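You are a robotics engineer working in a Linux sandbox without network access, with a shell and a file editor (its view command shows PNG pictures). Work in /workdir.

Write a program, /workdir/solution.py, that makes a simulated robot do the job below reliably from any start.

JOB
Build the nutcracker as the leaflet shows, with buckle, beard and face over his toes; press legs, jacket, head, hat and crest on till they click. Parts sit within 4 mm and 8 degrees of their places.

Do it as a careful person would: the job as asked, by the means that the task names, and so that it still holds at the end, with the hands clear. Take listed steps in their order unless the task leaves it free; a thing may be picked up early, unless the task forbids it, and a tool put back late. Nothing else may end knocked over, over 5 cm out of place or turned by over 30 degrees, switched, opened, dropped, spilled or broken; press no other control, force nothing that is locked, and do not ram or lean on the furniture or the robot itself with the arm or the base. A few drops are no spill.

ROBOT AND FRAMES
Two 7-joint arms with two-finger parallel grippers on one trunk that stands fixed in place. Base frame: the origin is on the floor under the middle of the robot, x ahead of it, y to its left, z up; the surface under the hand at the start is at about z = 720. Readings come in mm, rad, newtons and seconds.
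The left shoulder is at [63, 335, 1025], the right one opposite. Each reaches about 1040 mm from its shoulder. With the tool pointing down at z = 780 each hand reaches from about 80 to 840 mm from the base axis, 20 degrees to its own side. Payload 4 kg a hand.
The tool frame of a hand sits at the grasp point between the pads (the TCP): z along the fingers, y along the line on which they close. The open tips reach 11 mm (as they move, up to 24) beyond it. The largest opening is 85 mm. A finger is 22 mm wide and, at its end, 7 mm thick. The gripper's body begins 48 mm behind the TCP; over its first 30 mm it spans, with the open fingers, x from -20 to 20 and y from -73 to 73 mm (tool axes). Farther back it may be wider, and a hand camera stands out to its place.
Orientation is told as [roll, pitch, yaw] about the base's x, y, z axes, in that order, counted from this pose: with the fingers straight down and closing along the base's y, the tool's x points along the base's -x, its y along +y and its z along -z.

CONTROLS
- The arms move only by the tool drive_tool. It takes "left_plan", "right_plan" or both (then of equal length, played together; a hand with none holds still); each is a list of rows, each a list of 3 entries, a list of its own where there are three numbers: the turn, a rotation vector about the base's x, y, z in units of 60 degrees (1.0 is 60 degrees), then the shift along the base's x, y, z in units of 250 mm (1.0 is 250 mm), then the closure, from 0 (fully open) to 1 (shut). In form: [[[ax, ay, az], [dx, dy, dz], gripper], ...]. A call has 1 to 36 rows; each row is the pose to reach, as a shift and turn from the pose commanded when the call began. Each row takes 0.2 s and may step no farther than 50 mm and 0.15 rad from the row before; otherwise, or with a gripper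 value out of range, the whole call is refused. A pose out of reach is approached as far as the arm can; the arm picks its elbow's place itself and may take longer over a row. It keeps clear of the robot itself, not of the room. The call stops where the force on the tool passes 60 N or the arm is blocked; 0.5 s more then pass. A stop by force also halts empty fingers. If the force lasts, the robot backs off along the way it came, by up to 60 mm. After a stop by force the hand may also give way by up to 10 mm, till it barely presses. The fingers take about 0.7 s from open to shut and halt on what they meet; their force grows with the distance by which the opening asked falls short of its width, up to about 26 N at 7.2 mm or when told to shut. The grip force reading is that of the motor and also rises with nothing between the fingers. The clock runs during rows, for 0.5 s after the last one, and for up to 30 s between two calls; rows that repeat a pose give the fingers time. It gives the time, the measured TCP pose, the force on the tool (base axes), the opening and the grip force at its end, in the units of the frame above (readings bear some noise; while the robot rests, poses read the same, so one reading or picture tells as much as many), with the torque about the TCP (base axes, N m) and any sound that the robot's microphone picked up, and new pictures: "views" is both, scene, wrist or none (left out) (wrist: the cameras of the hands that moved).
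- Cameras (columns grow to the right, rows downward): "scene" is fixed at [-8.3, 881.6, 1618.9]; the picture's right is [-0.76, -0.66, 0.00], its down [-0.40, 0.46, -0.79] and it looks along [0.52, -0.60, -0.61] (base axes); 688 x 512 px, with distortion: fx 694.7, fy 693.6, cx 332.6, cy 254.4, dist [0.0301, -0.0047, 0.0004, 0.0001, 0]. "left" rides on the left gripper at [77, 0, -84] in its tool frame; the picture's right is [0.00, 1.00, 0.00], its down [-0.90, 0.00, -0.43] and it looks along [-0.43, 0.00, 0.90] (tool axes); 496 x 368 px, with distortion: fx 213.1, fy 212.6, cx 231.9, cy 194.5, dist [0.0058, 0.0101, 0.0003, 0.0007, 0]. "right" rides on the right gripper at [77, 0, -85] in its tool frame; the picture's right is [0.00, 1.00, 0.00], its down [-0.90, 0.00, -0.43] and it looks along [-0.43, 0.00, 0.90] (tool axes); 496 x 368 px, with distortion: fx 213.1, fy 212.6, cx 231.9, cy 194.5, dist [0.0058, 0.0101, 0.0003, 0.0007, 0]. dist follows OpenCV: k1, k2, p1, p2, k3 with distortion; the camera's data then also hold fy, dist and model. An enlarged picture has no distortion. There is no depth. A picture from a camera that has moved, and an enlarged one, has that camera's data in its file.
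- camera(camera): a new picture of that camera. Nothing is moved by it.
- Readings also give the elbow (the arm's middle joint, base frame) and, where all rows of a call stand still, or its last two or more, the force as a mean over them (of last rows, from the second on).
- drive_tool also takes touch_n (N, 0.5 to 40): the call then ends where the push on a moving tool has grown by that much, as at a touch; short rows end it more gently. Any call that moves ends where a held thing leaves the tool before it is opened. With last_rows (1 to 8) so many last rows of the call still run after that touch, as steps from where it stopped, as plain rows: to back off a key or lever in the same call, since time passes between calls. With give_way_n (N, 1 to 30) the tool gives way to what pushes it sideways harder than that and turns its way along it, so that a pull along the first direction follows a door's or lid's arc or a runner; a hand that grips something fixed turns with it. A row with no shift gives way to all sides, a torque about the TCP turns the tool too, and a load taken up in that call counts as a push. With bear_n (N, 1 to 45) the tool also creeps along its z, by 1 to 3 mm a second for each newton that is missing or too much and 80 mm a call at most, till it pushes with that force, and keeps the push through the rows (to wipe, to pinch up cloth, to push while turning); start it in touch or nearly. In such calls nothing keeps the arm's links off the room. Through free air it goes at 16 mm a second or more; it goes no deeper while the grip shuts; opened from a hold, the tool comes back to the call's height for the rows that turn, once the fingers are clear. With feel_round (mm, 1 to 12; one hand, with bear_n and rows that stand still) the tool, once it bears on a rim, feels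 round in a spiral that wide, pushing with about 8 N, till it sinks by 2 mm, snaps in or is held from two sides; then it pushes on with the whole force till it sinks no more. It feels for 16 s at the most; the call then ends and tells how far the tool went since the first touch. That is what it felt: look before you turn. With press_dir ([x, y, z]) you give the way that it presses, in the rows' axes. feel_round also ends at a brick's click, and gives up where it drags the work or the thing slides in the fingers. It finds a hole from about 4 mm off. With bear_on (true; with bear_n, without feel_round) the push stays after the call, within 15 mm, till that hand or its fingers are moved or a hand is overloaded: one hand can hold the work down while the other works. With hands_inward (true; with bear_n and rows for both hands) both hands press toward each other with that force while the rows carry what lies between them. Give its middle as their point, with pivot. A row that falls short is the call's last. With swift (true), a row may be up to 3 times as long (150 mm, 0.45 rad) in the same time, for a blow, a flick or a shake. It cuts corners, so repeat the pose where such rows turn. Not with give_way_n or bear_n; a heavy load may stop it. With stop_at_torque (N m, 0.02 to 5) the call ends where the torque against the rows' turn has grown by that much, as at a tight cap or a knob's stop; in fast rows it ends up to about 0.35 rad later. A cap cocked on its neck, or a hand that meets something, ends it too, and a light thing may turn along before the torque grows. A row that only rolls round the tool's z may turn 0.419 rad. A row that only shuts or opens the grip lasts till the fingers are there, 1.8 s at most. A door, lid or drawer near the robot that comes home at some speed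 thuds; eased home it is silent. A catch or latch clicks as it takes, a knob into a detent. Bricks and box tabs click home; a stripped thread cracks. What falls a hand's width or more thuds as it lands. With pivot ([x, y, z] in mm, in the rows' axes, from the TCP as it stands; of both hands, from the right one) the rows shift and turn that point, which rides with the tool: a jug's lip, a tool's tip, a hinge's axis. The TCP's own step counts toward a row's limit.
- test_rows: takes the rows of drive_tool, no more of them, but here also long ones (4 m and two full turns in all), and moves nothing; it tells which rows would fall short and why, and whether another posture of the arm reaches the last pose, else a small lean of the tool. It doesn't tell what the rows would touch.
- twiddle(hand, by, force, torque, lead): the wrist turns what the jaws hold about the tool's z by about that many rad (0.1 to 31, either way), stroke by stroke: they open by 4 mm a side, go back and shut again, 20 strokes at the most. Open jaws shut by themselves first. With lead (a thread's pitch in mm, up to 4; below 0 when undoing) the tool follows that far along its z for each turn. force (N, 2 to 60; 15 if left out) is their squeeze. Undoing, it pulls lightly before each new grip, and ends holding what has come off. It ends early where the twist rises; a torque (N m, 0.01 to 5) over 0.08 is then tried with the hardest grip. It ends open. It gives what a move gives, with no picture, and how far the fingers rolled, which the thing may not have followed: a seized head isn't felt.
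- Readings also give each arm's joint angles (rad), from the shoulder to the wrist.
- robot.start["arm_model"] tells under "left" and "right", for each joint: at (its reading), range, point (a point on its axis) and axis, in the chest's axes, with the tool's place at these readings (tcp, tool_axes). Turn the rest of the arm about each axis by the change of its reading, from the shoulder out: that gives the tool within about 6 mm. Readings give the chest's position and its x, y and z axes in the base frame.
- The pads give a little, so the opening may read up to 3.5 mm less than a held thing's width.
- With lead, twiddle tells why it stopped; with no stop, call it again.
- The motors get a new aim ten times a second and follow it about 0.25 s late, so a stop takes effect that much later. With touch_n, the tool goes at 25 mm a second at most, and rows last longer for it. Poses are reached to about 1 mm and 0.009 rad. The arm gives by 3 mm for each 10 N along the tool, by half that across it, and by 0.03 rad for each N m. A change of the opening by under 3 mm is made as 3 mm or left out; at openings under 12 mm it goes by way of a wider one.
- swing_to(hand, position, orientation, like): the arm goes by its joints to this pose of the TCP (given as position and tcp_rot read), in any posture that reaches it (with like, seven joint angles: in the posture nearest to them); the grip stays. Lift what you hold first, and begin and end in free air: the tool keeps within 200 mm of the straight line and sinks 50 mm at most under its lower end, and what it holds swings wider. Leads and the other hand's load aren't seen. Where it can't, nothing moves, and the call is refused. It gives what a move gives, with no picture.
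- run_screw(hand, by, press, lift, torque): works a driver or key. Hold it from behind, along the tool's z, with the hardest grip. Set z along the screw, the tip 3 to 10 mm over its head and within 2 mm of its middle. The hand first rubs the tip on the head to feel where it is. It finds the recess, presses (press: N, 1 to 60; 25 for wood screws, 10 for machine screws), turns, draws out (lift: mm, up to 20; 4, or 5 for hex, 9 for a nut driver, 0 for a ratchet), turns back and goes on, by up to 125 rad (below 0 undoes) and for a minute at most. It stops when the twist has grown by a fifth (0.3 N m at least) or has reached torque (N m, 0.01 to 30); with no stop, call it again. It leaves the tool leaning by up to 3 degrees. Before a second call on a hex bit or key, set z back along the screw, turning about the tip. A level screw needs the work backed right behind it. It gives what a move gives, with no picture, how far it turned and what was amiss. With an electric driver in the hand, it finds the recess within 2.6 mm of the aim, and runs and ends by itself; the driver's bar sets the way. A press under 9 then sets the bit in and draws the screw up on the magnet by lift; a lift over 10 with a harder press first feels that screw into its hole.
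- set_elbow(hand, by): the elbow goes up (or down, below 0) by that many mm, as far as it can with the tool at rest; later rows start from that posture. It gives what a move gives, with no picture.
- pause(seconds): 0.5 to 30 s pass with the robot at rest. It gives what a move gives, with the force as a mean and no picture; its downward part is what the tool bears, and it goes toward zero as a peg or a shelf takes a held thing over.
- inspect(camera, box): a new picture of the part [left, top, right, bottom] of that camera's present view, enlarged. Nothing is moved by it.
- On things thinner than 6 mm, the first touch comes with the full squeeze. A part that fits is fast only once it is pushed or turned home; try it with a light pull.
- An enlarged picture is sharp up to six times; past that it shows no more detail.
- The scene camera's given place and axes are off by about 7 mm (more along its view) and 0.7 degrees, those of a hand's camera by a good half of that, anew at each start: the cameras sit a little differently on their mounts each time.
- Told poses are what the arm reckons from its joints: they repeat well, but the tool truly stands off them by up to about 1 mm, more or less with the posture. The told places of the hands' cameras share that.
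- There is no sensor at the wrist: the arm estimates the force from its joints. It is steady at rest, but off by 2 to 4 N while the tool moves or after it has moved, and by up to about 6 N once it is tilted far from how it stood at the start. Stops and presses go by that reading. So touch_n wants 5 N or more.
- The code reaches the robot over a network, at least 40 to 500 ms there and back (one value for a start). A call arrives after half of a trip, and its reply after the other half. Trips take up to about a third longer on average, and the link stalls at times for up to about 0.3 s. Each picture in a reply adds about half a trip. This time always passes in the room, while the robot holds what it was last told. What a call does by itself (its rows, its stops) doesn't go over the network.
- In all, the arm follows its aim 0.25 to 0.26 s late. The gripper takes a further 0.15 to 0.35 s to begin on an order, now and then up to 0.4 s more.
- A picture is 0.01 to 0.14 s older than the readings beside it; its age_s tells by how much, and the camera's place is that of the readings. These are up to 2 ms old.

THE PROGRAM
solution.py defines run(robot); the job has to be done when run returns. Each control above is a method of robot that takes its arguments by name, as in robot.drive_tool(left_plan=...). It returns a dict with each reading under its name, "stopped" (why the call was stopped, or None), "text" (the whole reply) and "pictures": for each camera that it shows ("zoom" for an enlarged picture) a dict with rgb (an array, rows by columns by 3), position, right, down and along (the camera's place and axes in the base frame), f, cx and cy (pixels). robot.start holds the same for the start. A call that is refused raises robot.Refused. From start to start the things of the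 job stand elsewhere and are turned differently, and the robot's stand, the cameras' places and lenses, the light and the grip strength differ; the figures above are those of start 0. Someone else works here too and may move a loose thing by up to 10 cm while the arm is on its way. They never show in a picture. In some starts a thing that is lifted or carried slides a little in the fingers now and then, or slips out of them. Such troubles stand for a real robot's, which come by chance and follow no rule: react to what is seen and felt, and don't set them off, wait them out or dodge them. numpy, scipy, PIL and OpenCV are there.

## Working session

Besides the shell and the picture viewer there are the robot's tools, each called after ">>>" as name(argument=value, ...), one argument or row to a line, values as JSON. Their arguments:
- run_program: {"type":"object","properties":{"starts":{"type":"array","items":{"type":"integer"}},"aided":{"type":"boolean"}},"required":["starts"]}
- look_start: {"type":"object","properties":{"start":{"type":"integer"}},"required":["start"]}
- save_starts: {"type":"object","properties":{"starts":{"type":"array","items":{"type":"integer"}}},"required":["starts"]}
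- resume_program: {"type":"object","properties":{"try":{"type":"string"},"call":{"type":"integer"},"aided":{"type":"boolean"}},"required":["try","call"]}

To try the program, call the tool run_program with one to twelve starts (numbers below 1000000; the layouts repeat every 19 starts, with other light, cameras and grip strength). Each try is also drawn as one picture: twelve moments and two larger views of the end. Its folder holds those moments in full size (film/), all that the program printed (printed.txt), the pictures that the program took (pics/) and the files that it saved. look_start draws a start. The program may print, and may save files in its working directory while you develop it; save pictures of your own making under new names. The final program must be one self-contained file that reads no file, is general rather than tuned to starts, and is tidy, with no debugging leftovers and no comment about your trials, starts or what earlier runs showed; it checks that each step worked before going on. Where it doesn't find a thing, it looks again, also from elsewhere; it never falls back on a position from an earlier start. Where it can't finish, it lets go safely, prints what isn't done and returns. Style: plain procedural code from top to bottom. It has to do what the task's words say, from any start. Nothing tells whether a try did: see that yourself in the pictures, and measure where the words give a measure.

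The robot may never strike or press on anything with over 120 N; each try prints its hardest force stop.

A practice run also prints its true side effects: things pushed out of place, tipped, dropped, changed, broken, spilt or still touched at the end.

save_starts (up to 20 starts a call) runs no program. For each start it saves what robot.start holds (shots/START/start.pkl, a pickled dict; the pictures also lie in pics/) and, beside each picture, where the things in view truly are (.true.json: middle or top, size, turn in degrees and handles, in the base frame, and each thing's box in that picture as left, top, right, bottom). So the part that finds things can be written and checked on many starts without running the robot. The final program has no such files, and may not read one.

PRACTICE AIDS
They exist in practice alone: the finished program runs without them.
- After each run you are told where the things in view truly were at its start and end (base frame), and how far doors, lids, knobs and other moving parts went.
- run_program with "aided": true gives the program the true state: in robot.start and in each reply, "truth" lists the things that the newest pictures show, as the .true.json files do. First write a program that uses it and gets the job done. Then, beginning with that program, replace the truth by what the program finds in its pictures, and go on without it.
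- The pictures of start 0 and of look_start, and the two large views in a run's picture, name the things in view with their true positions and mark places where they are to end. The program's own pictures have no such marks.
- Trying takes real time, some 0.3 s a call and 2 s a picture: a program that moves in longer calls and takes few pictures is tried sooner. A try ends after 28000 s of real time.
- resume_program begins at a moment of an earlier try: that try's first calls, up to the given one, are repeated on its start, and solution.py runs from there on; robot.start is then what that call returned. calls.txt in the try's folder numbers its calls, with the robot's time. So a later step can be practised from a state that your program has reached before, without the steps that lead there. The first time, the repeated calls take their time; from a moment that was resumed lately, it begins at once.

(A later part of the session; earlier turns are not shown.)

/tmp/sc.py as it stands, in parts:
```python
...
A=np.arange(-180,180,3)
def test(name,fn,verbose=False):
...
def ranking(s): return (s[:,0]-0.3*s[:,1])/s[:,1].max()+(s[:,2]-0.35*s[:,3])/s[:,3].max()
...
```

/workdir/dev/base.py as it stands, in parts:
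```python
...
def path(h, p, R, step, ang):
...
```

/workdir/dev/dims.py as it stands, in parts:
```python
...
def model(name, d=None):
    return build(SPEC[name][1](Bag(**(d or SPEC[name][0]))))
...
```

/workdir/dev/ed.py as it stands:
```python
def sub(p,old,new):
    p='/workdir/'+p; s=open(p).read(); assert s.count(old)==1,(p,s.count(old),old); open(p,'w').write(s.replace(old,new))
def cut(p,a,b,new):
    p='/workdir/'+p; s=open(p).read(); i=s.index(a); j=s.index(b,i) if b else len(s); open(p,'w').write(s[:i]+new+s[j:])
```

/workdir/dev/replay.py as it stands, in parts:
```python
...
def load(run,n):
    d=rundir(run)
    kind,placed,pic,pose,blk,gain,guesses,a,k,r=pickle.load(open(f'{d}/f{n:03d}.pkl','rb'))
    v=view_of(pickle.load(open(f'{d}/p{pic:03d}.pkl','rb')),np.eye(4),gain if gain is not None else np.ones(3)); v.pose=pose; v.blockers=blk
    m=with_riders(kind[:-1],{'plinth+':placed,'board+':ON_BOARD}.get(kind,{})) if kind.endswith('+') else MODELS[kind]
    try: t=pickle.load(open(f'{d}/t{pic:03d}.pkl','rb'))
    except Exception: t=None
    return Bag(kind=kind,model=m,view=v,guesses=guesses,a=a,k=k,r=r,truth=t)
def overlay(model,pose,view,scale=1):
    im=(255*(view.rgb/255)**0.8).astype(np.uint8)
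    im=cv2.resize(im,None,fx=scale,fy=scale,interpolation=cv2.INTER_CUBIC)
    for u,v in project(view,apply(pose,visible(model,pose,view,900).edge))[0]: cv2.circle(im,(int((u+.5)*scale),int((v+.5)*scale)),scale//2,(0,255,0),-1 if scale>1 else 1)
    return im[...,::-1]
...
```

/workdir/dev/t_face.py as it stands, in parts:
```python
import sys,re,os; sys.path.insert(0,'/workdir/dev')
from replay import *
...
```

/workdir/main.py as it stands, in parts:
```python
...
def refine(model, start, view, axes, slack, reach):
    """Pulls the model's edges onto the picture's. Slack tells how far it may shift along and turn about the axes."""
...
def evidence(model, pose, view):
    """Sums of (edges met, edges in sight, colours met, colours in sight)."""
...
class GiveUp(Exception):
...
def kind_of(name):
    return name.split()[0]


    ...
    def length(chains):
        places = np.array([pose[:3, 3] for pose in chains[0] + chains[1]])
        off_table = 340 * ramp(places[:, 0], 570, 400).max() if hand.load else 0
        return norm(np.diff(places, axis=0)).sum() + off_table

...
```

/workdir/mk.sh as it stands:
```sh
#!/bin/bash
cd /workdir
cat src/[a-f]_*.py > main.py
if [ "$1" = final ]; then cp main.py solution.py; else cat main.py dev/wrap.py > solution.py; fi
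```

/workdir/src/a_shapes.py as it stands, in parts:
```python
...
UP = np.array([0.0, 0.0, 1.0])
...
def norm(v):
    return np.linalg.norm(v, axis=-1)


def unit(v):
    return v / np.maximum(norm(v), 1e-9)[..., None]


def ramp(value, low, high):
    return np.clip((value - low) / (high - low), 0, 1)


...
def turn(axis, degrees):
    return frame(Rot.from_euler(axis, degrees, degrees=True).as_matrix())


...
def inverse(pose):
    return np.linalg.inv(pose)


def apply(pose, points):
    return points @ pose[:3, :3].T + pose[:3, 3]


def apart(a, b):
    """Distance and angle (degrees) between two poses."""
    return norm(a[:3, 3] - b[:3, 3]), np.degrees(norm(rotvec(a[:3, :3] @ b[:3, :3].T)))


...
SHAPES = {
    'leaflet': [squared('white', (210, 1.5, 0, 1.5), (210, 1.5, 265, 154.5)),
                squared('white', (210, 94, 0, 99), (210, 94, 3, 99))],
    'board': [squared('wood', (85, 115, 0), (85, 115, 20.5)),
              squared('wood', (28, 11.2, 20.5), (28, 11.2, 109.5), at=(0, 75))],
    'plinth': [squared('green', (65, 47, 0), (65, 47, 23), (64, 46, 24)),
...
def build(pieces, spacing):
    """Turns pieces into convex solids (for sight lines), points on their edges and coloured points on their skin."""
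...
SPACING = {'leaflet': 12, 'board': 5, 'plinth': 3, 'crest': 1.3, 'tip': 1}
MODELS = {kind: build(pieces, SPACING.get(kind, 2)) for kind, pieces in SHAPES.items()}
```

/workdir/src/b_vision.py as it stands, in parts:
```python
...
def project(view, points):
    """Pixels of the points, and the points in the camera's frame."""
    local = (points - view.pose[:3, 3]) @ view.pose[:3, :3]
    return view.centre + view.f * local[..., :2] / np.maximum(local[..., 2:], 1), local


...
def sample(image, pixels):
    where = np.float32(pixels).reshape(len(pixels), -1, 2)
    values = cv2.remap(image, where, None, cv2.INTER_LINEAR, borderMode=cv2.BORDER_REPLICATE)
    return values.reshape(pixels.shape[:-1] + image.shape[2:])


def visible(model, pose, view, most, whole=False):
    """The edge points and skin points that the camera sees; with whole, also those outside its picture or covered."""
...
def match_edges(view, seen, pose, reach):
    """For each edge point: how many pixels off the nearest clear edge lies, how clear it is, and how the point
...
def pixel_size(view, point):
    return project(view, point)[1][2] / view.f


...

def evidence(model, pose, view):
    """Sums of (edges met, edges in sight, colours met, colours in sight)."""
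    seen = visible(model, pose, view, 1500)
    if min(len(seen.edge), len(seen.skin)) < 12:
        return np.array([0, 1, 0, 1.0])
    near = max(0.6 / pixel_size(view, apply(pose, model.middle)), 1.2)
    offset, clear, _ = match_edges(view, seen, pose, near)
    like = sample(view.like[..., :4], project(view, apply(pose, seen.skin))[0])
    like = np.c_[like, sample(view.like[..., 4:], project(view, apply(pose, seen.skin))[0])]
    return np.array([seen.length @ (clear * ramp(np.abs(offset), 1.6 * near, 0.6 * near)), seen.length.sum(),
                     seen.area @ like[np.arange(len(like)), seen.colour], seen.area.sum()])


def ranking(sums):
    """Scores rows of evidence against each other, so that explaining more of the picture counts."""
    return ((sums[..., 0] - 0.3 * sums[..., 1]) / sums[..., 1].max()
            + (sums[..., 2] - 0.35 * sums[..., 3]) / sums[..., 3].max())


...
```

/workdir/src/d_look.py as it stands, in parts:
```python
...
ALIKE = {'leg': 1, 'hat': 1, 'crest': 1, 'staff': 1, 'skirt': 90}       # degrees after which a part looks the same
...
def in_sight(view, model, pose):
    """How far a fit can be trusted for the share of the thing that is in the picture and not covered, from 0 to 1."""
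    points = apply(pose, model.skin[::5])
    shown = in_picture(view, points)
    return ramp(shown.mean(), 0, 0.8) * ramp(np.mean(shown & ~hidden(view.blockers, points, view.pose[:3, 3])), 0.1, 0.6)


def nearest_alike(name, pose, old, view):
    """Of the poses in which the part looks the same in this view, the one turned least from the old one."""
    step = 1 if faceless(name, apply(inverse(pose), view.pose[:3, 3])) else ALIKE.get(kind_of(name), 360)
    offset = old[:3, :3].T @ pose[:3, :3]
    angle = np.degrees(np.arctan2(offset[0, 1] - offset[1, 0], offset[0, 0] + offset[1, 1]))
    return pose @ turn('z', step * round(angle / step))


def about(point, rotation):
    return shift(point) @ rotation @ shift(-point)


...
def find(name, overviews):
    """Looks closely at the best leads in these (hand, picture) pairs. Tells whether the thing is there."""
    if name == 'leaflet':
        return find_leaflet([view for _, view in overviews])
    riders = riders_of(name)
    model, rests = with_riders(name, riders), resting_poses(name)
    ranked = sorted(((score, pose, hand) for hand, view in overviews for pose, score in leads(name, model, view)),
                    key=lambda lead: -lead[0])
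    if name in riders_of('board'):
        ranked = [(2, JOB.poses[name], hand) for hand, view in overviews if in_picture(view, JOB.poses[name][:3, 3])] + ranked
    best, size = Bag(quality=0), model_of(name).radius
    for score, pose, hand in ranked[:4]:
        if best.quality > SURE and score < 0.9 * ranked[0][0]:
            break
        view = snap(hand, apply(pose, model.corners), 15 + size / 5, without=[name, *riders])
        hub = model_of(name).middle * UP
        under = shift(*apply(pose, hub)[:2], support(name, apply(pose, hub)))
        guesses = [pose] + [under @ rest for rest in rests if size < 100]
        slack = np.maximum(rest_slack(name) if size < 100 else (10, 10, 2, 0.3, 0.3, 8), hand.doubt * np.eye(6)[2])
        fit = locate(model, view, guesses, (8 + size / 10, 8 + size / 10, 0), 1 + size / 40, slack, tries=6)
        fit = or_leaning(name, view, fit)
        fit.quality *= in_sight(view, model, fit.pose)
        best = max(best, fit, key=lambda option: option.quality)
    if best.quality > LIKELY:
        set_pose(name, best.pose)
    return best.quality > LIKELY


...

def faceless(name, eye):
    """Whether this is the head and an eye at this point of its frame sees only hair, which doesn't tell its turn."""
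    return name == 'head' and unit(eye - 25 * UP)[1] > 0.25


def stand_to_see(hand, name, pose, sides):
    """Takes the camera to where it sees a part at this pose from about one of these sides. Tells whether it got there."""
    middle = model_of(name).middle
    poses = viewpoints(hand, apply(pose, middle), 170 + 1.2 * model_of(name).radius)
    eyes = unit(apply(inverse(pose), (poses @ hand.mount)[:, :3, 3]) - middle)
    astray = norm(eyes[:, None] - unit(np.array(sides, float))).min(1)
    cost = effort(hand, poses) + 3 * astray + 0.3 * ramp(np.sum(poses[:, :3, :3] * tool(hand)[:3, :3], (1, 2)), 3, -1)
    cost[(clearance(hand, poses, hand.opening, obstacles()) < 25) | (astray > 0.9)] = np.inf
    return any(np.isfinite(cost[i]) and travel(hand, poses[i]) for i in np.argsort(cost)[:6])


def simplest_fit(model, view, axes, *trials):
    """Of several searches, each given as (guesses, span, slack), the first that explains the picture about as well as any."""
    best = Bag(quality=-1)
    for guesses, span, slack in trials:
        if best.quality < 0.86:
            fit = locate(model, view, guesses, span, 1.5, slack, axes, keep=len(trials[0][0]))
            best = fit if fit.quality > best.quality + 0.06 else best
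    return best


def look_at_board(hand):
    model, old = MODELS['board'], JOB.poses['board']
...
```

```bash
cd /workdir && cat >> /tmp/sc.py <<'E'
print('---')
for k in (0.4,0.5,0.6):
  for w in (0.15,0.25):
    for f in (0,0.5):
      test(f'face{k}+{w}skin+{f}full',lambda S:(S[:,0]-k*S[:,1])/S[:,1].max()+w*(S[:,2]-0.35*S[:,3])/S[:,3].max()+f*ranking(S[:,4:]))
fn=lambda S:(S[:,0]-0.5*S[:,1])/S[:,1].max()+0.2*(S[:,2]-0.35*S[:,3])/S[:,3].max()
print('faceless')
for run,n,eye,S in D:
    if eye[1]>0.25:
        s=fn(S); print(run,n,eye.round(2),A[s.argmax()],s.max().round(2),s[60].round(2),end=' | ')
print()
print(np.percentile([fn(S).max() for _,_,eye,S in D if eye[1]<=0.25],[0,2,5,10,25,50]).round(2))
E
python3 /tmp/sc.py | sed -n '/---/,$p'
```

```text
---
face0.4+0.15skin+0full 247 >3: 0 >6: 0 >15: 0 margin pct [0.07 0.11 0.15 0.24 0.33]
face0.4+0.15skin+0.5full 247 >3: 1 >6: 1 >15: 1 margin pct [0.1  0.13 0.18 0.31 0.4 ]
face0.4+0.25skin+0full 247 >3: 0 >6: 0 >15: 0 margin pct [0.09 0.12 0.18 0.27 0.37]
face0.4+0.25skin+0.5full 247 >3: 0 >6: 0 >15: 0 margin pct [0.12 0.16 0.23 0.34 0.44]
face0.5+0.15skin+0full 247 >3: 0 >6: 0 >15: 0 margin pct [0.08 0.1  0.15 0.23 0.31]
face0.5+0.15skin+0.5full 247 >3: 0 >6: 0 >15: 0 margin pct [0.11 0.15 0.19 0.3  0.39]
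face0.5+0.25skin+0full 247 >3: 0 >6: 0 >15: 0 margin pct [0.11 0.13 0.18 0.27 0.35]
face0.5+0.25skin+0.5full 247 >3: 0 >6: 0 >15: 0 margin pct [0.14 0.17 0.23 0.32 0.43]
face0.6+0.15skin+0full 247 >3: 2 >6: 2 >15: 2 margin pct [0.07 0.11 0.14 0.2  0.27]
face0.6+0.15skin+0.5full 247 >3: 0 >6: 0 >15: 0 margin pct [0.1  0.15 0.19 0.29 0.37]
face0.6+0.25skin+0full 247 >3: 1 >6: 1 >15: 1 margin pct [0.09 0.12 0.16 0.23 0.31]
face0.6+0.25skin+0.5full 247 >3: 0 >6: 0 >15: 0 margin pct [0.13 0.16 0.23 0.31 0.41]
faceless
031_14 19 [-0.08  0.27  0.96] 54 0.02 0.0 | 031_16 19 [-0.16  0.67  0.72] -36 0.0 0.0 | 031_17 18 [0.05 0.3  0.95] 24 0.01 0.0 | 034_118 106 [-0.57  0.51  0.64] -6 0.0 0.0 | 034_132 90 [-0.22  0.87  0.45] -36 0.0 0.0 | 034_132 92 [-0.21  0.95  0.23] -42 0.0 0.0 | 034_132 93 [-0.21  0.95  0.23] -45 0.0 0.0 | 034_132 96 [-0.22  0.95  0.23] -45 0.0 0.0 | 034_132 100 [-0.23  0.95  0.23] -45 0.0 0.0 | 034_132 103 [-0.18  0.84  0.52] -39 0.0 0.0 | 036_200 125 [-0.62  0.43  0.65] 0 0.01 0.01 | 036_200 127 [-0.74  0.49  0.47] -27 0.01 0.0 | 036_200 128 [-0.67  0.58  0.46] 129 0.0 0.0 | 036_200 131 [-0.67  0.58  0.47] 123 0.01 0.0 | 036_200 134 [-0.66  0.59  0.47] -9 0.0 0.0 | 036_200 137 [-0.66  0.59  0.47] -9 0.0 0.0 | 036_200 141 [-0.66  0.58  0.47] -9 0.0 0.0 | 036_200 144 [-0.65  0.59  0.47] 123 0.0 0.0 | 036_200 148 [-0.66  0.58  0.47] -9 0.0 0.0 | 036_200 151 [-0.66  0.58  0.47] -9 0.0 0.0 | 036_200 155 [-0.66  0.59  0.47] -9 0.0 0.0 | 036_200 158 [-0.56  0.51  0.66] -9 0.01 0.0 | 036_204 24 [-0.09  0.27  0.96] 54 0.01 0.0 | 036_205 31 [-0.41  0.62  0.67] -15 0.0 0.0 | 036_206 18 [-0.18  0.68  0.71] -33 0.0 0.0 | 036_207 18 [0.05 0.32 0.95] -51 0.01 0.0 | 036_208 94 [-0.23  0.85  0.47] -42 0.0 0.0 | 036_208 96 [-0.25  0.94  0.24] -39 0.0 0.0 | 036_208 97 [-0.26  0.93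  0.24] -42 0.0 0.0 | 036_208 100 [-0.25  0.94  0.24] 78 0.0 0.0 | 036_208 102 [-0.25  0.94  0.24] -45 0.0 0.0 | 036_208 103 [-0.21  0.86  0.46] 69 0.0 0.0 | 036_211 29 [-0.67  0.31  0.67] 3 0.03 -0.0 | 038_301 18 [-0.16  0.69  0.71] -39 0.0 0.0 | 038_302 18 [0.05 0.31 0.95] 27 0.01 0.0 | 038_306 32 [-0.67  0.32  0.67] 3 0.05 0.03 | 
[0.09 0.11 0.15 0.22 0.31 0.41]
```

```bash
cd /workdir && cat dev/replay.py dev/ed.py dev/hook_drop.py && cat dev/wrap.py | head -90
```

```text
import pickle,sys,glob,numpy as np
sys.path.insert(0,'/workdir')
import main as M
from main import *
np.set_printoptions(precision=1,suppress=True,linewidth=200)
def rundir(r): a,b=r.split('_'); return f'/workdir/runs/{int(a):03d}_start{b}'
def load(run,n):
    d=rundir(run)
    kind,placed,pic,pose,blk,gain,guesses,a,k,r=pickle.load(open(f'{d}/f{n:03d}.pkl','rb'))
    v=view_of(pickle.load(open(f'{d}/p{pic:03d}.pkl','rb')),np.eye(4),gain if gain is not None else np.ones(3)); v.pose=pose; v.blockers=blk
    m=with_riders(kind[:-1],{'plinth+':placed,'board+':ON_BOARD}.get(kind,{})) if kind.endswith('+') else MODELS[kind]
    try: t=pickle.load(open(f'{d}/t{pic:03d}.pkl','rb'))
    except Exception: t=None
    return Bag(kind=kind,model=m,view=v,guesses=guesses,a=a,k=k,r=r,truth=t)
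def overlay(model,pose,view,scale=1):
    im=(255*(view.rgb/255)**0.8).astype(np.uint8)
    im=cv2.resize(im,None,fx=scale,fy=scale,interpolation=cv2.INTER_CUBIC)
    for u,v in project(view,apply(pose,visible(model,pose,view,900).edge))[0]: cv2.circle(im,(int((u+.5)*scale),int((v+.5)*scale)),scale//2,(0,255,0),-1 if scale>1 else 1)
    return im[...,::-1]
def ev(f,p):
    e=evidence(f.model,p,f.view); return f'e{e[0]/e[1]:.2f} c{e[2]/e[3]:.2f} n{e[1]:.0f}'
def sub(p,old,new):
    p='/workdir/'+p; s=open(p).read(); assert s.count(old)==1,(p,s.count(old),old); open(p,'w').write(s.replace(old,new))
def cut(p,a,b,new):
    p='/workdir/'+p; s=open(p).read(); i=s.index(a); j=s.index(b,i) if b else len(s); open(p,'w').write(s[:i]+new+s[j:])
_rng = np.random.default_rng(int(_N.robot.start['pictures']['left']['rgb'].sum()))
_todo = {name: _rng.uniform(20, 480) for name in STEPS if _rng.random() < 0.55}
_drive = drive
def drive(hand, poses, **options):
    poses = list(poses)
    if hand.load in _todo and not {'touch_n', 'bear_n'} & set(options) and still_held(hand):
        steps = np.cumsum(norm(np.diff([tool(hand)[:3, 3]] + [p[:3, 3] for p in poses], axis=0)))
        if steps[-1] > _todo[hand.load]:
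            i = int(np.searchsorted(steps, _todo.pop(hand.load)))
            if i: _drive(hand, poses[:i], **options)
            _log('DROP', hand.load, _d(tool(hand) @ hand.hold))
            hand.opening = min(85, hand.width + 15); _drive(hand, poses[i:i + 2])
            hand.opening = 0; _drive(hand, [tool(hand)])
            return False
        _todo[hand.load] -= steps[-1]
    return _drive(hand, poses, **options)


# ================= development only: logging =================
import pickle as _pk, time as _tm, os as _os, sys as _sys
np.set_printoptions(precision=1, suppress=True, linewidth=200)
_N = Bag(call=0, pic=0, fit=0, depth=0, t0=_tm.process_time())
def _d(T):
    if T[2, 2] > 0.7: r = Rot.from_matrix(T[:3, :3]).as_euler('xyz', degrees=True)
    else: r = Rot.from_matrix(T[:3, :3]).as_euler('ZYZ', degrees=True)
    return f"{T[:3, 3]}{'' if T[2, 2] > 0.7 else 'zyz'}{r}"
def _log(*a): print(f"[{_N.call} t{JOB.reply.get('time', 0):.0f} c{_tm.process_time() - _N.t0:.0f}]" + ' ' * _N.depth, *a, flush=True)
class _Rec:
    def __init__(self, robot): self.r = robot; self.start = robot.start; self.Refused = robot.Refused
    def __getattr__(self, k):
        def call(**kw):
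            _N.call += 1
            try: r = getattr(self.r, k)(**kw)
            except self.Refused as e:
                _log('REFUSED', k, e); raise
            if k == 'inspect':
                _N.pic += 1
                _pk.dump(r['pictures']['zoom'], open(f'p{_N.pic:03d}.pkl', 'wb'))
                _N.truth = r.get('truth')
                if _N.truth is not None: _pk.dump(r['truth'], open(f't{_N.pic:03d}.pkl', 'wb'))
            elif k == 'test_rows':
                if 'every row is in reach' not in r['text']: _log('test:', r['text'][:260].replace('\n', ' / '))
            else:
                h = kw.get('hand') or ('right' if 'right_plan' in kw else 'left')
                ex = [l for l in r['text'].split('\n') if l and not l.startswith(('left_', 'right_', 'chest', 'time', 'left joints', 'right joints', 'truth'))]
                o = {a: b for a, b in kw.items() if 'plan' not in a and a not in ('press_dir', 'swift')}
                _log('.', k[:5], h[0], len(kw.get(h + '_plan', [])), o or '', np.array(r[h + '_position']), 'F', np.array(r[h + '_force']), 'gap', r[h + '_finger_gap'], 'j', np.array(r[h + '_joint angles']), ex or '')
            return r
        return call
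def _trace(name, show):
    f = globals()[name]
    def g(*a, **k):
        if show is None: _log('>', name, *[x.name if hasattr(x, 'side') else x for x in a if isinstance(x, (str, bool, int, float)) or hasattr(x, 'side')])
        _N.depth += 1
        try: r = f(*a, **k)
        finally: _N.depth -= 1
        if show is not None: _log('=', name, show(r, *a, **k))
        elif r is not None: _log('<', name, r)
        return r
    globals()[name] = g
def _overlay(model, pose, view):
    im = (255 * (view.rgb / 255) ** 0.8).astype(np.uint8)
    for u, v in project(view, apply(pose, visible(model, pose, view, 900).edge))[0]: cv2.circle(im, (int(u + .5), int(v + .5)), 0, (0, 255, 0), 1)
    return im
_WORD = dict(leaflet='leaflet', board='board', plinth='plinth', leg='leg', skirt='skirt', belt='belt', jacket='jacket', arm='arm', head='head', hat='tall hat', crest='crest', staff='staff')
def _err(kind, pose):
    kind = kind.rstrip('+')
    if not getattr(_N, 'truth', None) or kind not in _WORD: return ''
    c = apply(pose, MODELS[kind].middle)
    ts = [t for t in _N.truth if t['name'].endswith(_WORD[kind])]
    if not ts: return 'ERR unseen'
    t = min(ts, key=lambda t: norm(c - t['centre']))
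    yaw = (np.degrees(np.arctan2(pose[1, 0], pose[0, 0])) - t['yaw'] + 180) % 360 - 180
    step = ALIKE.get(kind, 360); yaw = (yaw + step / 2) % step - step / 2
    return f"ERR {c - t['centre']} yaw {yaw:.0f} tilt {np.degrees(np.arccos(pose[2, 2].clip(-1, 1))):.0f}/{t['tilt']}"
def _show_locate(r, model, view, guesses, *a, **k):
    _N.fit += 1; e = evidence(model, r.pose, view)
    kind = getattr(model, 'tag', None) or next((n for n, m in MODELS.items() if m is model), 'figure')
    im = _overlay(model, r.pose, view); cv2.putText(im, f'{_N.fit} p{_N.pic} {kind} {r.quality:.2f}', (4, 18), 0, 0.6, (255, 255, 0), 2)
    cv2.imwrite(f'f{_N.fit:03d}.jpg', im[..., ::-1])
    _pk.dump((kind, dict(JOB.placed), _N.pic, view.pose, view.blockers, view.gain if hasattr(view, 'gain') else None, guesses, a, k, r), open(f'f{_N.fit:03d}.pkl', 'wb'))
    return f'f{_N.fit} p{_N.pic} {kind} q{r.quality:.2f} e{e[0] / e[1]:.2f} c{e[2] / e[3]:.2f} n{len(guesses)} {_d(r.pose)} {_err(kind, r.pose)}'
_with_riders = with_riders
def with_riders(name, riders):
    m = _with_riders(name, riders); m.tag = name + '+'; return m
_view_of = view_of
def view_of(picture, eye_error, gain):
    v = _view_of(picture, eye_error, gain); v.gain = gain; return v
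_trace('locate', _show_locate)
_trace('solve_eye', lambda r, hand, shots, marks: f"{len(shots)} res {r:.2f} eye {hand.eye_error[:3, 3]} {np.degrees(rotvec(hand.eye_error[:3, :3])).round(2).tolist()} plinth {_d(JOB.poses['plinth'])}")
_trace('plan', lambda r, name, goals, holder=None: r and f"{name} {r.hand.name} w{r.width:.1f} lean{r.lean} tilt {np.degrees(np.arccos(-(r.start@r.grip)[2, 2].clip(-1, 1))):.0f} at {(r.start@r.grip)[:3, 3]} goal {r.goal} end {_d(r.end)}")
_trace('look_at_load', lambda r, hand, lean=0: f"{r} hold {_d(DOWN @ hand.hold)}")
_trace('look_at_tip', lambda r, hand, e: f'p{_N.pic} {r} exp {e} d {r - e}')
_trace('measure_figure', lambda r, *a: r is not None and _d(r))
_trace('look_at_place', lambda r, *a: r and f'{_d(r.pose)} high {r.high:.1f} right {r.right}')
_trace('travel', lambda r, hand, goal, *a, **k: f"{r} {hand.name}")
for _n in 'fit_part take set_down put_on lose search_for find calibrate park make_sure look_at_part push_down put_aside holds_steady'.split(): _trace(_n, None)
_fit_part = fit_part
def fit_part(name):
    if name in JOB.placed: return
    _pk.dump((_N.call, {k: v for k, v in vars(JOB).items() if k not in ('robot', 'reply', 'grips', 'shunned')}, {h: {k: v for k, v in vars(x).items() if k != 'lens'} for h, x in HANDS.items()}), open(f"state_{name.replace(' ', '')}.pkl", 'wb'))
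    return _fit_part(name)
_run = _main = run
def run(robot):
    _stdout = _sys.stdout; _N.robot = robot
    _sys.stdout = open('log.txt', 'w')
```

```bash
cd /workdir && cat > /tmp/e1.py <<'E'
import sys; sys.path.insert(0,'/workdir/dev')
from ed import *
sub('src/a_shapes.py',"MODELS = {kind: build(pieces, SPACING.get(kind, 2)) for kind, pieces in SHAPES.items()}",
"""MODELS = {kind: build(pieces, SPACING.get(kind, 2)) for kind, pieces in SHAPES.items()}
FACE = build(SHAPES['head'][2:3] + SHAPES['head'][5:], 1)       # the nose and the paint
FACE.solids = MODELS['head'].solids""")
cut('src/d_look.py','def nearest_alike','def about',
'''def faceless(name, eye):
    """Whether this is the head and an eye at this point of its frame sees only hair, which doesn't tell its turn."""
    return name == 'head' and unit(eye - 25 * UP)[1] > 0.25


def faced(pose, view):
    """The head at this pose, turned about its axis to where its face shows, if it does."""
    angles = np.arange(-180, 180, 3)
    met, edges, skin, area = np.transpose([evidence(FACE, pose @ turn('z', angle), view) for angle in angles])
    scores = (met - 0.5 * edges) / edges.max() + 0.25 * (skin - 0.35 * area) / area.max()
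    angle = angles[scores.argmax()]
    if scores.max() < 0.07 or abs(angle) < 5:
        return pose
    return refine(MODELS['head'], pose @ turn('z', angle), view, np.eye(3), np.array([1.5, 1.5, 0.5, 1, 1, 1]), 2)


def nearest_alike(name, pose, old, view):
    """Of the poses in which the part looks the same in this view, the one turned least from the old one."""
    pose = faced(pose, view) if name == 'head' else pose
    blind = all(faceless(name, apply(inverse(either), view.pose[:3, 3])) for either in (pose, old))
    step = 1 if blind else ALIKE.get(kind_of(name), 360)
    offset = old[:3, :3].T @ pose[:3, :3]
    angle = np.degrees(np.arctan2(offset[0, 1] - offset[1, 0], offset[0, 0] + offset[1, 1]))
    return pose @ turn('z', step * round(angle / step))


''')
s=open('/workdir/src/d_look.py').read()
i=s.rindex('def faceless'); j=s.index('def stand_to_see'); open('/workdir/src/d_look.py','w').write(s[:i]+s[j:])
sub('src/d_look.py',"        fit.quality *= in_sight(view, model, fit.pose)\n","        fit.pose = faced(fit.pose, view) if name == 'head' else fit.pose\n        fit.quality *= in_sight(view, model, fit.pose)\n")
E
python3 /tmp/e1.py && ./mk.sh && cat > dev/t_face2.py <<'E'
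import sys,re,os,time; sys.path.insert(0,'/workdir/dev')
from replay import *
for pat in sys.argv[1:]:
  for log in sorted(glob.glob(f'/workdir/runs/{pat}/log.txt')):
    run=log.split('/')[-2]; run=run[:3]+'_'+run[9:]; last=None; out=[]
    for l in open(log):
        m=re.search(r'locate f(\d+) p(\d+) head\+? q(\d.\d\d)',l)
        if not m or float(m.group(3))<0.6 or len(out)>45: continue
        f=load(run,int(m.group(1))); t=[t for t in f.truth or [] if 'head' in t['name']]
        if not t or norm(apply(f.r.pose,MODELS['head'].middle)-t[0]['centre'])>9: continue
        t0=time.time(); p=faced(f.r.pose,f.view); t0=time.time()-t0
        def err(p): return round((np.degrees(np.arctan2(p[1,0],p[0,0]))-t[0]['yaw']+180)%360-180)
        fl=faceless('head',apply(inverse(p),f.view.pose[:3,3]))
        out.append(f"f{m.group(1)}{'L' if t[0]['tilt']>10 else ''}{'~' if fl else ''}:{err(f.r.pose)}"+(f">{err(p)}({apart(p,f.r.pose)[1]:.0f})" if p is not f.r.pose else ''))
    print(run,' '.join(out),round(t0,2) if out else '')
E
python3 dev/t_face2.py '036_start200' '038_start305' '036_start20[1-4]'; python3 -c "
import pickle;print([t for t in pickle.load(open('/workdir/runs/038_start305/t150.pkl','rb')) if 'head' in t['name']])"
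```

```text
036_200 f25:0 f99:-1 f101:0 f102:166>1(166) f103:165>0(165) f104:-40>-1(39) f105:-41>-1(40) f106:0 f107:0 f108:176>0(177) f109:175>0(175) f110:0 f111:0 f112:-173>1(173) f113:-173>0(173) f114:0 f115:0 f116:156>0(156) f117:157>0(157) f118:-30>0(30) f119:-31>1(32) f120:0 f121:0 f122:-174>0(174) f123:-174>0(174) f124:-63>0(63) f125:-62 f126~:0 f127:-62 f128:-70 f129:-70 f130:-66 f131:-70 f132:-70 f133:-54 f134:-54 f135:-54 f136:-39 f137:-39 f138:-39 f139~:-20 f141:-38 f142:-38 f143~:-20 f144:-39 f145:-39 0.34
038_305 f22:0 f208:0 f209:0 f210:-1 f211:-1 f212:-1 f213:-3 f214L:-1 f215L:180>-1(99) f216L:0 f217L:-179>1(62) f218L:177>2(71) f219L:-1 f220L:-1 f221L:-2 f222L:-1 f223L:-1 f224L:-178>-1(84) f225L:-1 f226L:-1>-1(5) f227L:-1>-1(6) f228L:2 f229L:-1>-1(6) f230L:-4 f231L:-1 f232L:0>1(10) f233L:0>0(12) f234L:-178>0(78) f235L:0>0(11) f236L:0>0(14) f237L:0>0(14) f238L:0 f239:-11>-2(9) f240:-11>0(12) f241:2 f243:-11>-4(7) f244:-11>-2(9) f245:-14>0(14) f246:-11>-2(9) f247:-11>-2(9) f248:-2 f250:-11>-2(9) f251:-11>0(11) f252:-5>0(6) f253:-10>-2(9) f254:-10>1(11) 0.53
036_201 f19:0 f101:3 f102:3 f103:5 f104:5 f105:6 f106:4 f107:5 f108:5 f109:0 f111:5 f112:5 f113:6 f114:3 0.61
036_202 f18:0 f110:0 f111:0 f112:0 f113:1 f114:1 f115:1 f116:1 f117:1 f118:1 f120:0 f121:0 f122:0 f123:1 0.58
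036_203 f25:-1 f97:1 f98:1 f99:2 f100:2 f101:2 f102:2 f103:2 f105:3 f106:3 f107:3 f108:2 f109:1 0.59
036_204 f24~:-9 f95:-1 f96:-1 f97:-1 f98:-1 f99:-1 f100:-1 f105L:179>0(82) f106L:179>1(81) f107L:1 f108L:0 f109L:0 f110L:0 f111L:0 f112:1>-7(9) f113:1>-4(5) f114:-4 f116:1 f117:1 f118:0>-6(5) f119:2 f120:2 0.59
[{'name': 'painted head', 'centre': [655.0, 145.0, 1001.0], 'size': [48.0, 55.0, 53.0], 'yaw': -76.0, 'tilt': 2, 'foot_top_z': [974.0, 1028.0]}]
```

```bash
cd /workdir && cat > /tmp/v.py <<'E'
import sys; sys.path.insert(0,'/workdir/dev')
from replay import *
ims=[]
for run,n in (('36_204',112),('36_204',118),('36_200',128),('38_305',244)):
    f=load(run,n); p=faced(f.r.pose,f.view)
    ims.append(np.vstack([overlay(MODELS['head'],q,f.view) for q in (f.r.pose,p)]))
    t=[t for t in f.truth if 'head' in t['name']][0]
    print(run,n,apply(f.r.pose,MODELS['head'].middle)-t['centre'],apply(p,MODELS['head'].middle)-t['centre'],t['tilt'],np.degrees(np.arccos(p[2,2])))
cv2.imwrite('/tmp/a.png',np.hstack(ims))
E
python3 /tmp/v.py
```

```text
36_204 112 [ 0.7 -1.2 -0.3] [ 1.  -1.  -0.3] 0 0.20210613500131708
36_204 118 [ 1.1 -1.2 -0.8] [ 1.2 -1.  -0.7] 0 0.2458229616474013
36_200 128 [-0.3  3.6  1.3] [-0.3  3.6  1.3] 0 0.18220438052851393
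38_305 244 [2.6 0.5 0.5] [2.3 0.2 0.4] 2 0.3510207702829291
```

View /tmp/a.png

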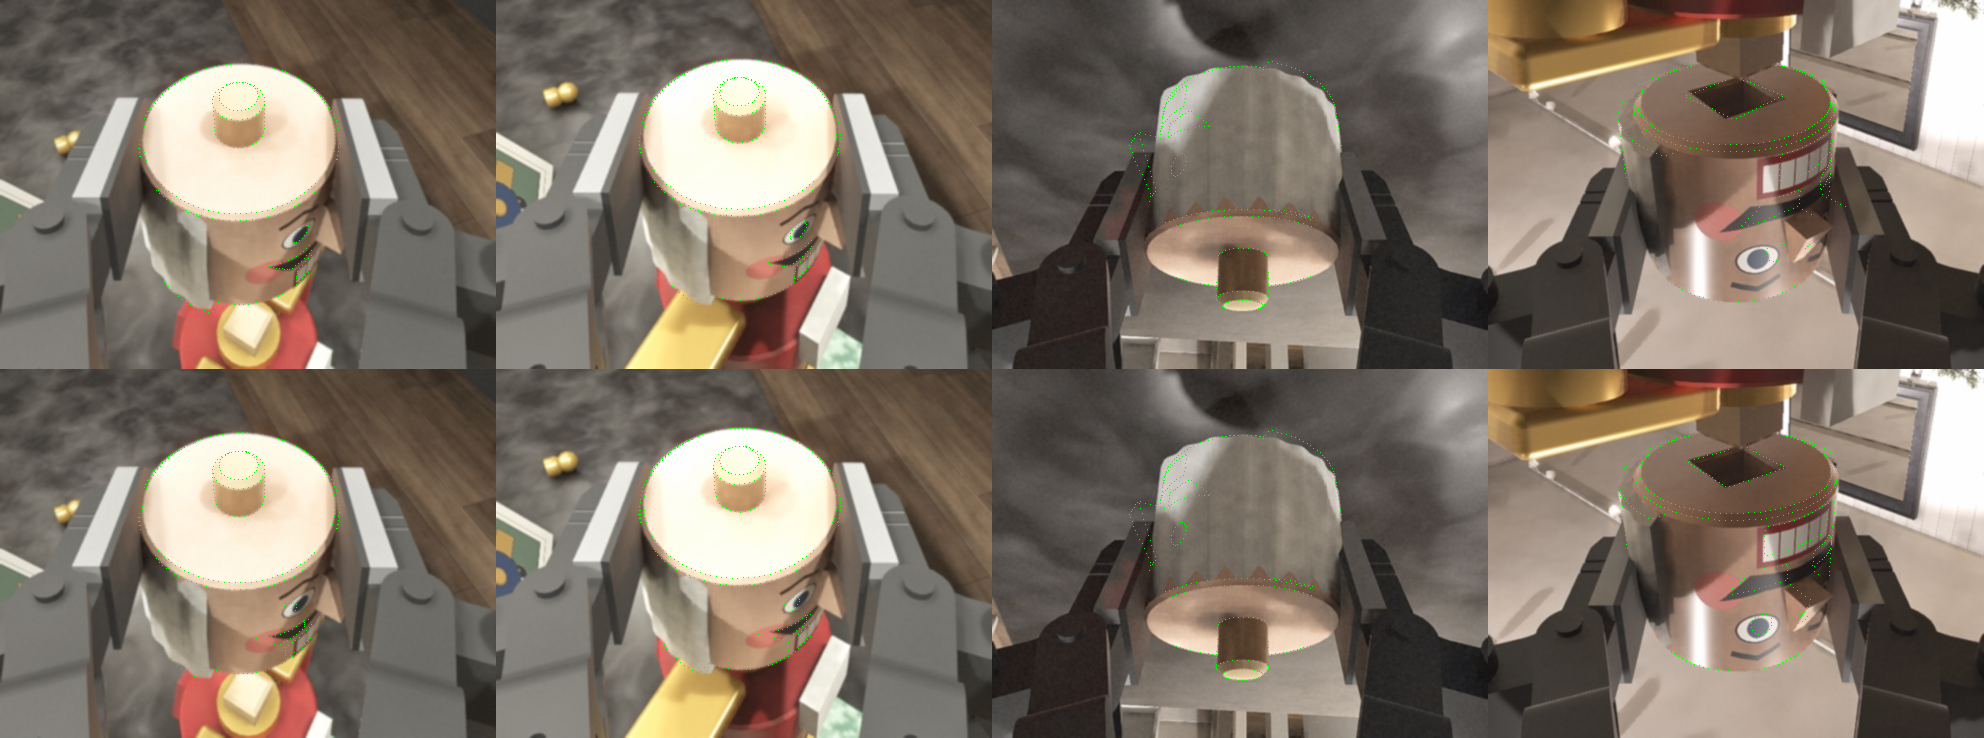

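```bash
cd /workdir && cat > /tmp/v.py <<'E'
import sys; sys.path.insert(0,'/workdir/dev')
from replay import *
np.set_printoptions(precision=2)
for run,n in (('36_204',112),('36_204',113),('36_204',118),('36_201',105),('36_201',113),('38_305',244),('38_305',239),('38_305',233),('38_305',253)):
    f=load(run,n); pose=f.r.pose; view=f.view
    angles = np.arange(-180, 180, 3)
    met, edges, skin, area = np.transpose([evidence(FACE, pose @ turn('z', angle), view) for angle in angles])
    scores = (met - 0.5 * edges) / edges.max() + 0.25 * (skin - 0.35 * area) / area.max()
    print(run,n,scores[54:67],((met - 0.5 * edges) / edges.max())[54:67])
E
python3 /tmp/v.py
```

```text
36_204 112 [ 0.01  0.03  0.08  0.09 -0.   -0.   -0.   -0.   -0.   -0.   -0.   -0.   -0.  ] [-0.02  0.01  0.06  0.08 -0.   -0.   -0.   -0.   -0.   -0.   -0.   -0.   -0.  ]
36_204 113 [ 0.01  0.02  0.07  0.09  0.1  -0.   -0.   -0.   -0.   -0.   -0.   -0.   -0.  ] [-0.03 -0.01  0.04  0.08  0.09 -0.   -0.   -0.   -0.   -0.   -0.   -0.   -0.  ]
36_204 118 [ 0.01  0.02  0.06  0.06  0.08 -0.   -0.   -0.   -0.   -0.   -0.   -0.   -0.  ] [-0.02 -0.    0.04  0.05  0.07 -0.   -0.   -0.   -0.   -0.   -0.   -0.   -0.  ]
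36_201 105 [-0.13 -0.07 -0.02 -0.    0.04  0.2   0.19  0.15  0.09  0.09  0.07  0.03  0.02] [-0.11 -0.06 -0.02 -0.02  0.01  0.17  0.15  0.11  0.06  0.05  0.04  0.   -0.01]
36_201 113 [-0.07 -0.01  0.05  0.05  0.09  0.25  0.22  0.17  0.12  0.11  0.08  0.04  0.04] [-0.09 -0.04 -0.   -0.    0.03  0.18  0.16  0.11  0.07  0.06  0.04  0.    0.01]
38_305 244 [0.03 0.02 0.03 0.04 0.04 0.06 0.08 0.06 0.1  0.1  0.09 0.06 0.04] [ 0.05  0.04  0.05  0.06  0.06  0.07  0.08  0.05  0.07  0.07  0.04 -0.01 -0.05]
38_305 239 [-0.    0.01  0.01  0.03  0.03  0.02  0.08  0.05  0.1   0.11  0.08  0.05  0.04] [ 0.04  0.05  0.04  0.06  0.05  0.04  0.08  0.04  0.07  0.08  0.03 -0.01 -0.05]
38_305 233 [-0.02 -0.05 -0.02  0.04  0.09  0.1   0.14  0.13  0.15  0.23  0.25  0.14  0.11] [-0.01 -0.06 -0.05  0.    0.03  0.02  0.05  0.02  0.01  0.08  0.1  -0.02 -0.05]
38_305 253 [0.01 0.02 0.02 0.04 0.04 0.02 0.09 0.06 0.1  0.12 0.09 0.09 0.08] [ 0.05  0.06  0.05  0.07  0.06  0.03  0.1   0.06  0.08  0.09  0.04  0.02 -0.01]
```

```bash
cd /workdir && cat > /tmp/e1.py <<'E'
import sys; sys.path.insert(0,'/workdir/dev')
from ed import *
cut('src/b_vision.py','def evidence','def ranking',
'''def evidence(model, pose, view):
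    """Sums of (edges met, edges in sight, colours met, colours in sight)."""
    seen, sums = visible(model, pose, view, 1500), np.array([0, 1, 0, 1.0])
    if len(seen.edge) >= 12:
        near = max(0.6 / pixel_size(view, apply(pose, model.middle)), 1.2)
        offset, clear, _ = match_edges(view, seen, pose, near)
        sums[:2] = seen.length @ (clear * ramp(np.abs(offset), 1.6 * near, 0.6 * near)), seen.length.sum()
    if len(seen.skin) >= 12:
        pixels = project(view, apply(pose, seen.skin))[0]
        like = np.c_[sample(view.like[..., :4], pixels), sample(view.like[..., 4:], pixels)]
        sums[2:] = seen.area @ like[np.arange(len(like)), seen.colour], seen.area.sum()
    return sums


''')
E
python3 /tmp/e1.py && ./mk.sh && python3 dev/t_face2.py '036_start20[14-9]' '036_start21?' '038_start30[1267]' '034_*' '035_*' | cut -c1-600
```

```text
036_201 f19:0 f101:3 f102:3 f103:5 f104:5 f105:6 f106:4 f107:5 f108:5 f109:0 f111:5 f112:5 f113:6 f114:3 0.62
036_204 f24~:-9 f95:-1 f96:-1 f97:-1 f98:-1 f99:-1 f100:-1 f105L:179>0(82) f106L:179>1(81) f107L:1 f108L:0 f109L:0 f110L:0 f111L:0 f112:1 f113:1 f114:-4>1(6) f116:1 f117:1 f118:0 f119:2 f120:2 0.64
036_205 f31~:-2 0.47
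036_206 f18~:-2 f19:0 f103:-1 f104:-1 f105:-1 f106:-1 f107:0 f109:-1 f110:-1 0.58
036_207 f18~:11 f84:-2 f85:-3 f86:-2 f87:-2 f88:-3 f89:-3 f90:-3 f91:-3 f92:-3 f93:-3 f94:-2 f96:-2 f97:-2 f98:-2 f99:-1 0.58
036_208 f18:0 f92:-1 f93:-1 f94~:-7 f95~:-8 f96~:-10 f97~:0 f98~:0 f99~:10 f100~:-1 f102~:-1 f103~:-2 f104~:-7 0.64
036_209 f25:0 f110:0 f111:0 f112:-1 f113:0 f114:-1 f115:-1 f116:-1 f117:-1 f118:1 f119:1 f120:1 f121:1 f122:1 f123:1 f125:0 f126:1 f127:1 0.58
036_210 f19:0 f91:-2 f92:-2 f93:-3 f94:-3 f95:-3 f96:-4 f97:-3 f99:-2 f100:-2 f101:14>-1(15) f102:-2 f103:-2 0.62
036_211 f29~:1 f102:0 f103:0 f104:0 f105:-1 f106:0 f108:0 f109:0 f110:0 0.6
038_301 f18~:3 f19:0 f148:-1 f149:0 f150:-1 f151:0 f152:0 f154:0 f155:0 f156:1 f157:1 f158:-5>1(6) f160:-5>0(5) f161:-5>0(5) f162:0 f163:-2 0.64
038_302 f18~:16 0.4
038_306 f32~:-1 0.51
038_307 f24:0 0.46
034_114 f19:0 f91:0 f92:0 f93:-1 f94:0 f95:0 f96:-1 f97:0 f98:0 f99:0 f100:0 f101:0 f102:0 f103:0 f104:0 f106:0 f107:0 0.6
034_115 f30:13>0(12) f117:0 f118:-168>0(168) f119:-173>0(174) f120:0 f121:0 f122:-158>1(159) f123:-158>0(159) f124:0 f125:0 f126:-170>0(171) f127:-172>1(173) f128:21>0(21) f129:14>0(14) f130:-150>0(150) f131:-154>0(154) f132:0 f133:0 f134:-161>1(161) f135:-164>0(165) f136:0 f137:0 f138:0 f139:0 f140:0 f141:0 f143:0 f144:0 f145:0 0.54
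034_116 f19:0 f85:0 f86:0 f87:0 f88:-1 f90:-1 f91:-1 f93:0 f94:-1 f95:0 0.6
034_117 f22:-1 f101:2 f102:2 f103:2 f104:2 f105:2 f106:4 f107:3 f108:3 f109:-4>2(6) f111:3 f112:3 f113:4 f114:3 0.64
034_118 f18:0 f104:0 f105:-146>0(146) f106:-144 f107~:-1 f109:-151>-1(150) f110:-1 f111:0 f112:0 f113:-1 f114:0 f115:0 f117:0 f118:0 0.6
034_119 f18:2 0.47
034_120 f18:-1 f22:0 f95:-1 f96:-1 f97:-1 f98:-1 f99:0 f101:0 f102:0 0.58
034_123 f22:0 f92:1 f93:1 f94:1 f95:1 f96:0 f98:1 f99:0 0.58
034_124 f19:0 f100:0 f101:0 f102:-1 f103:-1 f104:0 f106:0 f107:0 0.57
034_125 f29:1 f99:3 f100:3 f101:5 f102:5 f103:5 f104:6 f105:4 f107:4 f108:4 f109:4 f110:3 f111:3 0.58
034_129 f20:1 f90:1 f91:0 f92:0 f93:0 f94:0 f95:0 f96:9>0(9) f97:1 f99:1 f100:1 f101:-12>1(13) f102:0 0.61
034_132 f18:0 f88:-1 f89:-1 f90~:-9 f91~:-9 f92~:-13 f93~:-1 f94~:-1 f95~:7 f96~:0 f97~:-1 f98~:9 f100~:-1 f101~:-1 f102~:9 f103~:-3 0.64
035_115 f25:0 f128:-1 f129:-1 f130:-2 f131:-2 f132:0 f133:-1 f134:-1 f136:-2 f137:-2 f138:-2 0.59
035_119 f18:0 f92:0 f93:0 f94:0 f95:0 f96:0 f97:0 f98:-1 f100:-1 f101:-1 0.59
```

```bash
cd /workdir && cat > /tmp/sc2.py <<'E'
import pickle, numpy as np
D=pickle.load(open('/tmp/face.pkl','rb'))
A=np.arange(-180,180,3)
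def ranking(s): return (s[:,0]-0.3*s[:,1])/s[:,1].max()+(s[:,2]-0.35*s[:,3])/s[:,3].max()
for w in (0.25,0.5,1):
    fn=lambda S:(S[:,0]-0.5*S[:,1])/S[:,1].max()+0.25*(S[:,2]-0.35*S[:,3])/S[:,3].max()+w*ranking(S[:,4:])
    print(w,[int(A[fn(S).argmax()]) for _,_,eye,S in D if eye[1]>0.25])
E
python3 /tmp/sc2.py
```

```text
0.25 [54, -3, 24, -3, 9, -6, -6, 51, 27, 27, 0, -3, -3, -3, 0, 0, 3, 3, 3, 3, 3, -3, 54, -3, 15, -51, 9, -6, 42, 54, 45, 42, 3, -9, 27, 3]
0.5 [54, -3, 24, -3, 9, -6, -6, 51, 27, 27, 0, -3, -3, -3, 0, 0, 3, 3, 3, 3, 3, -3, 54, -3, 15, -9, 9, -6, 42, 54, 45, 42, 3, -9, 27, 3]
1 [54, -3, -15, -3, 9, -6, -6, 51, 27, 27, 0, -3, -3, -3, 0, 0, 3, 3, 3, 3, 3, -3, 0, -3, 15, -9, 9, -6, 42, 54, 45, 42, 3, -9, -18, 0]
```

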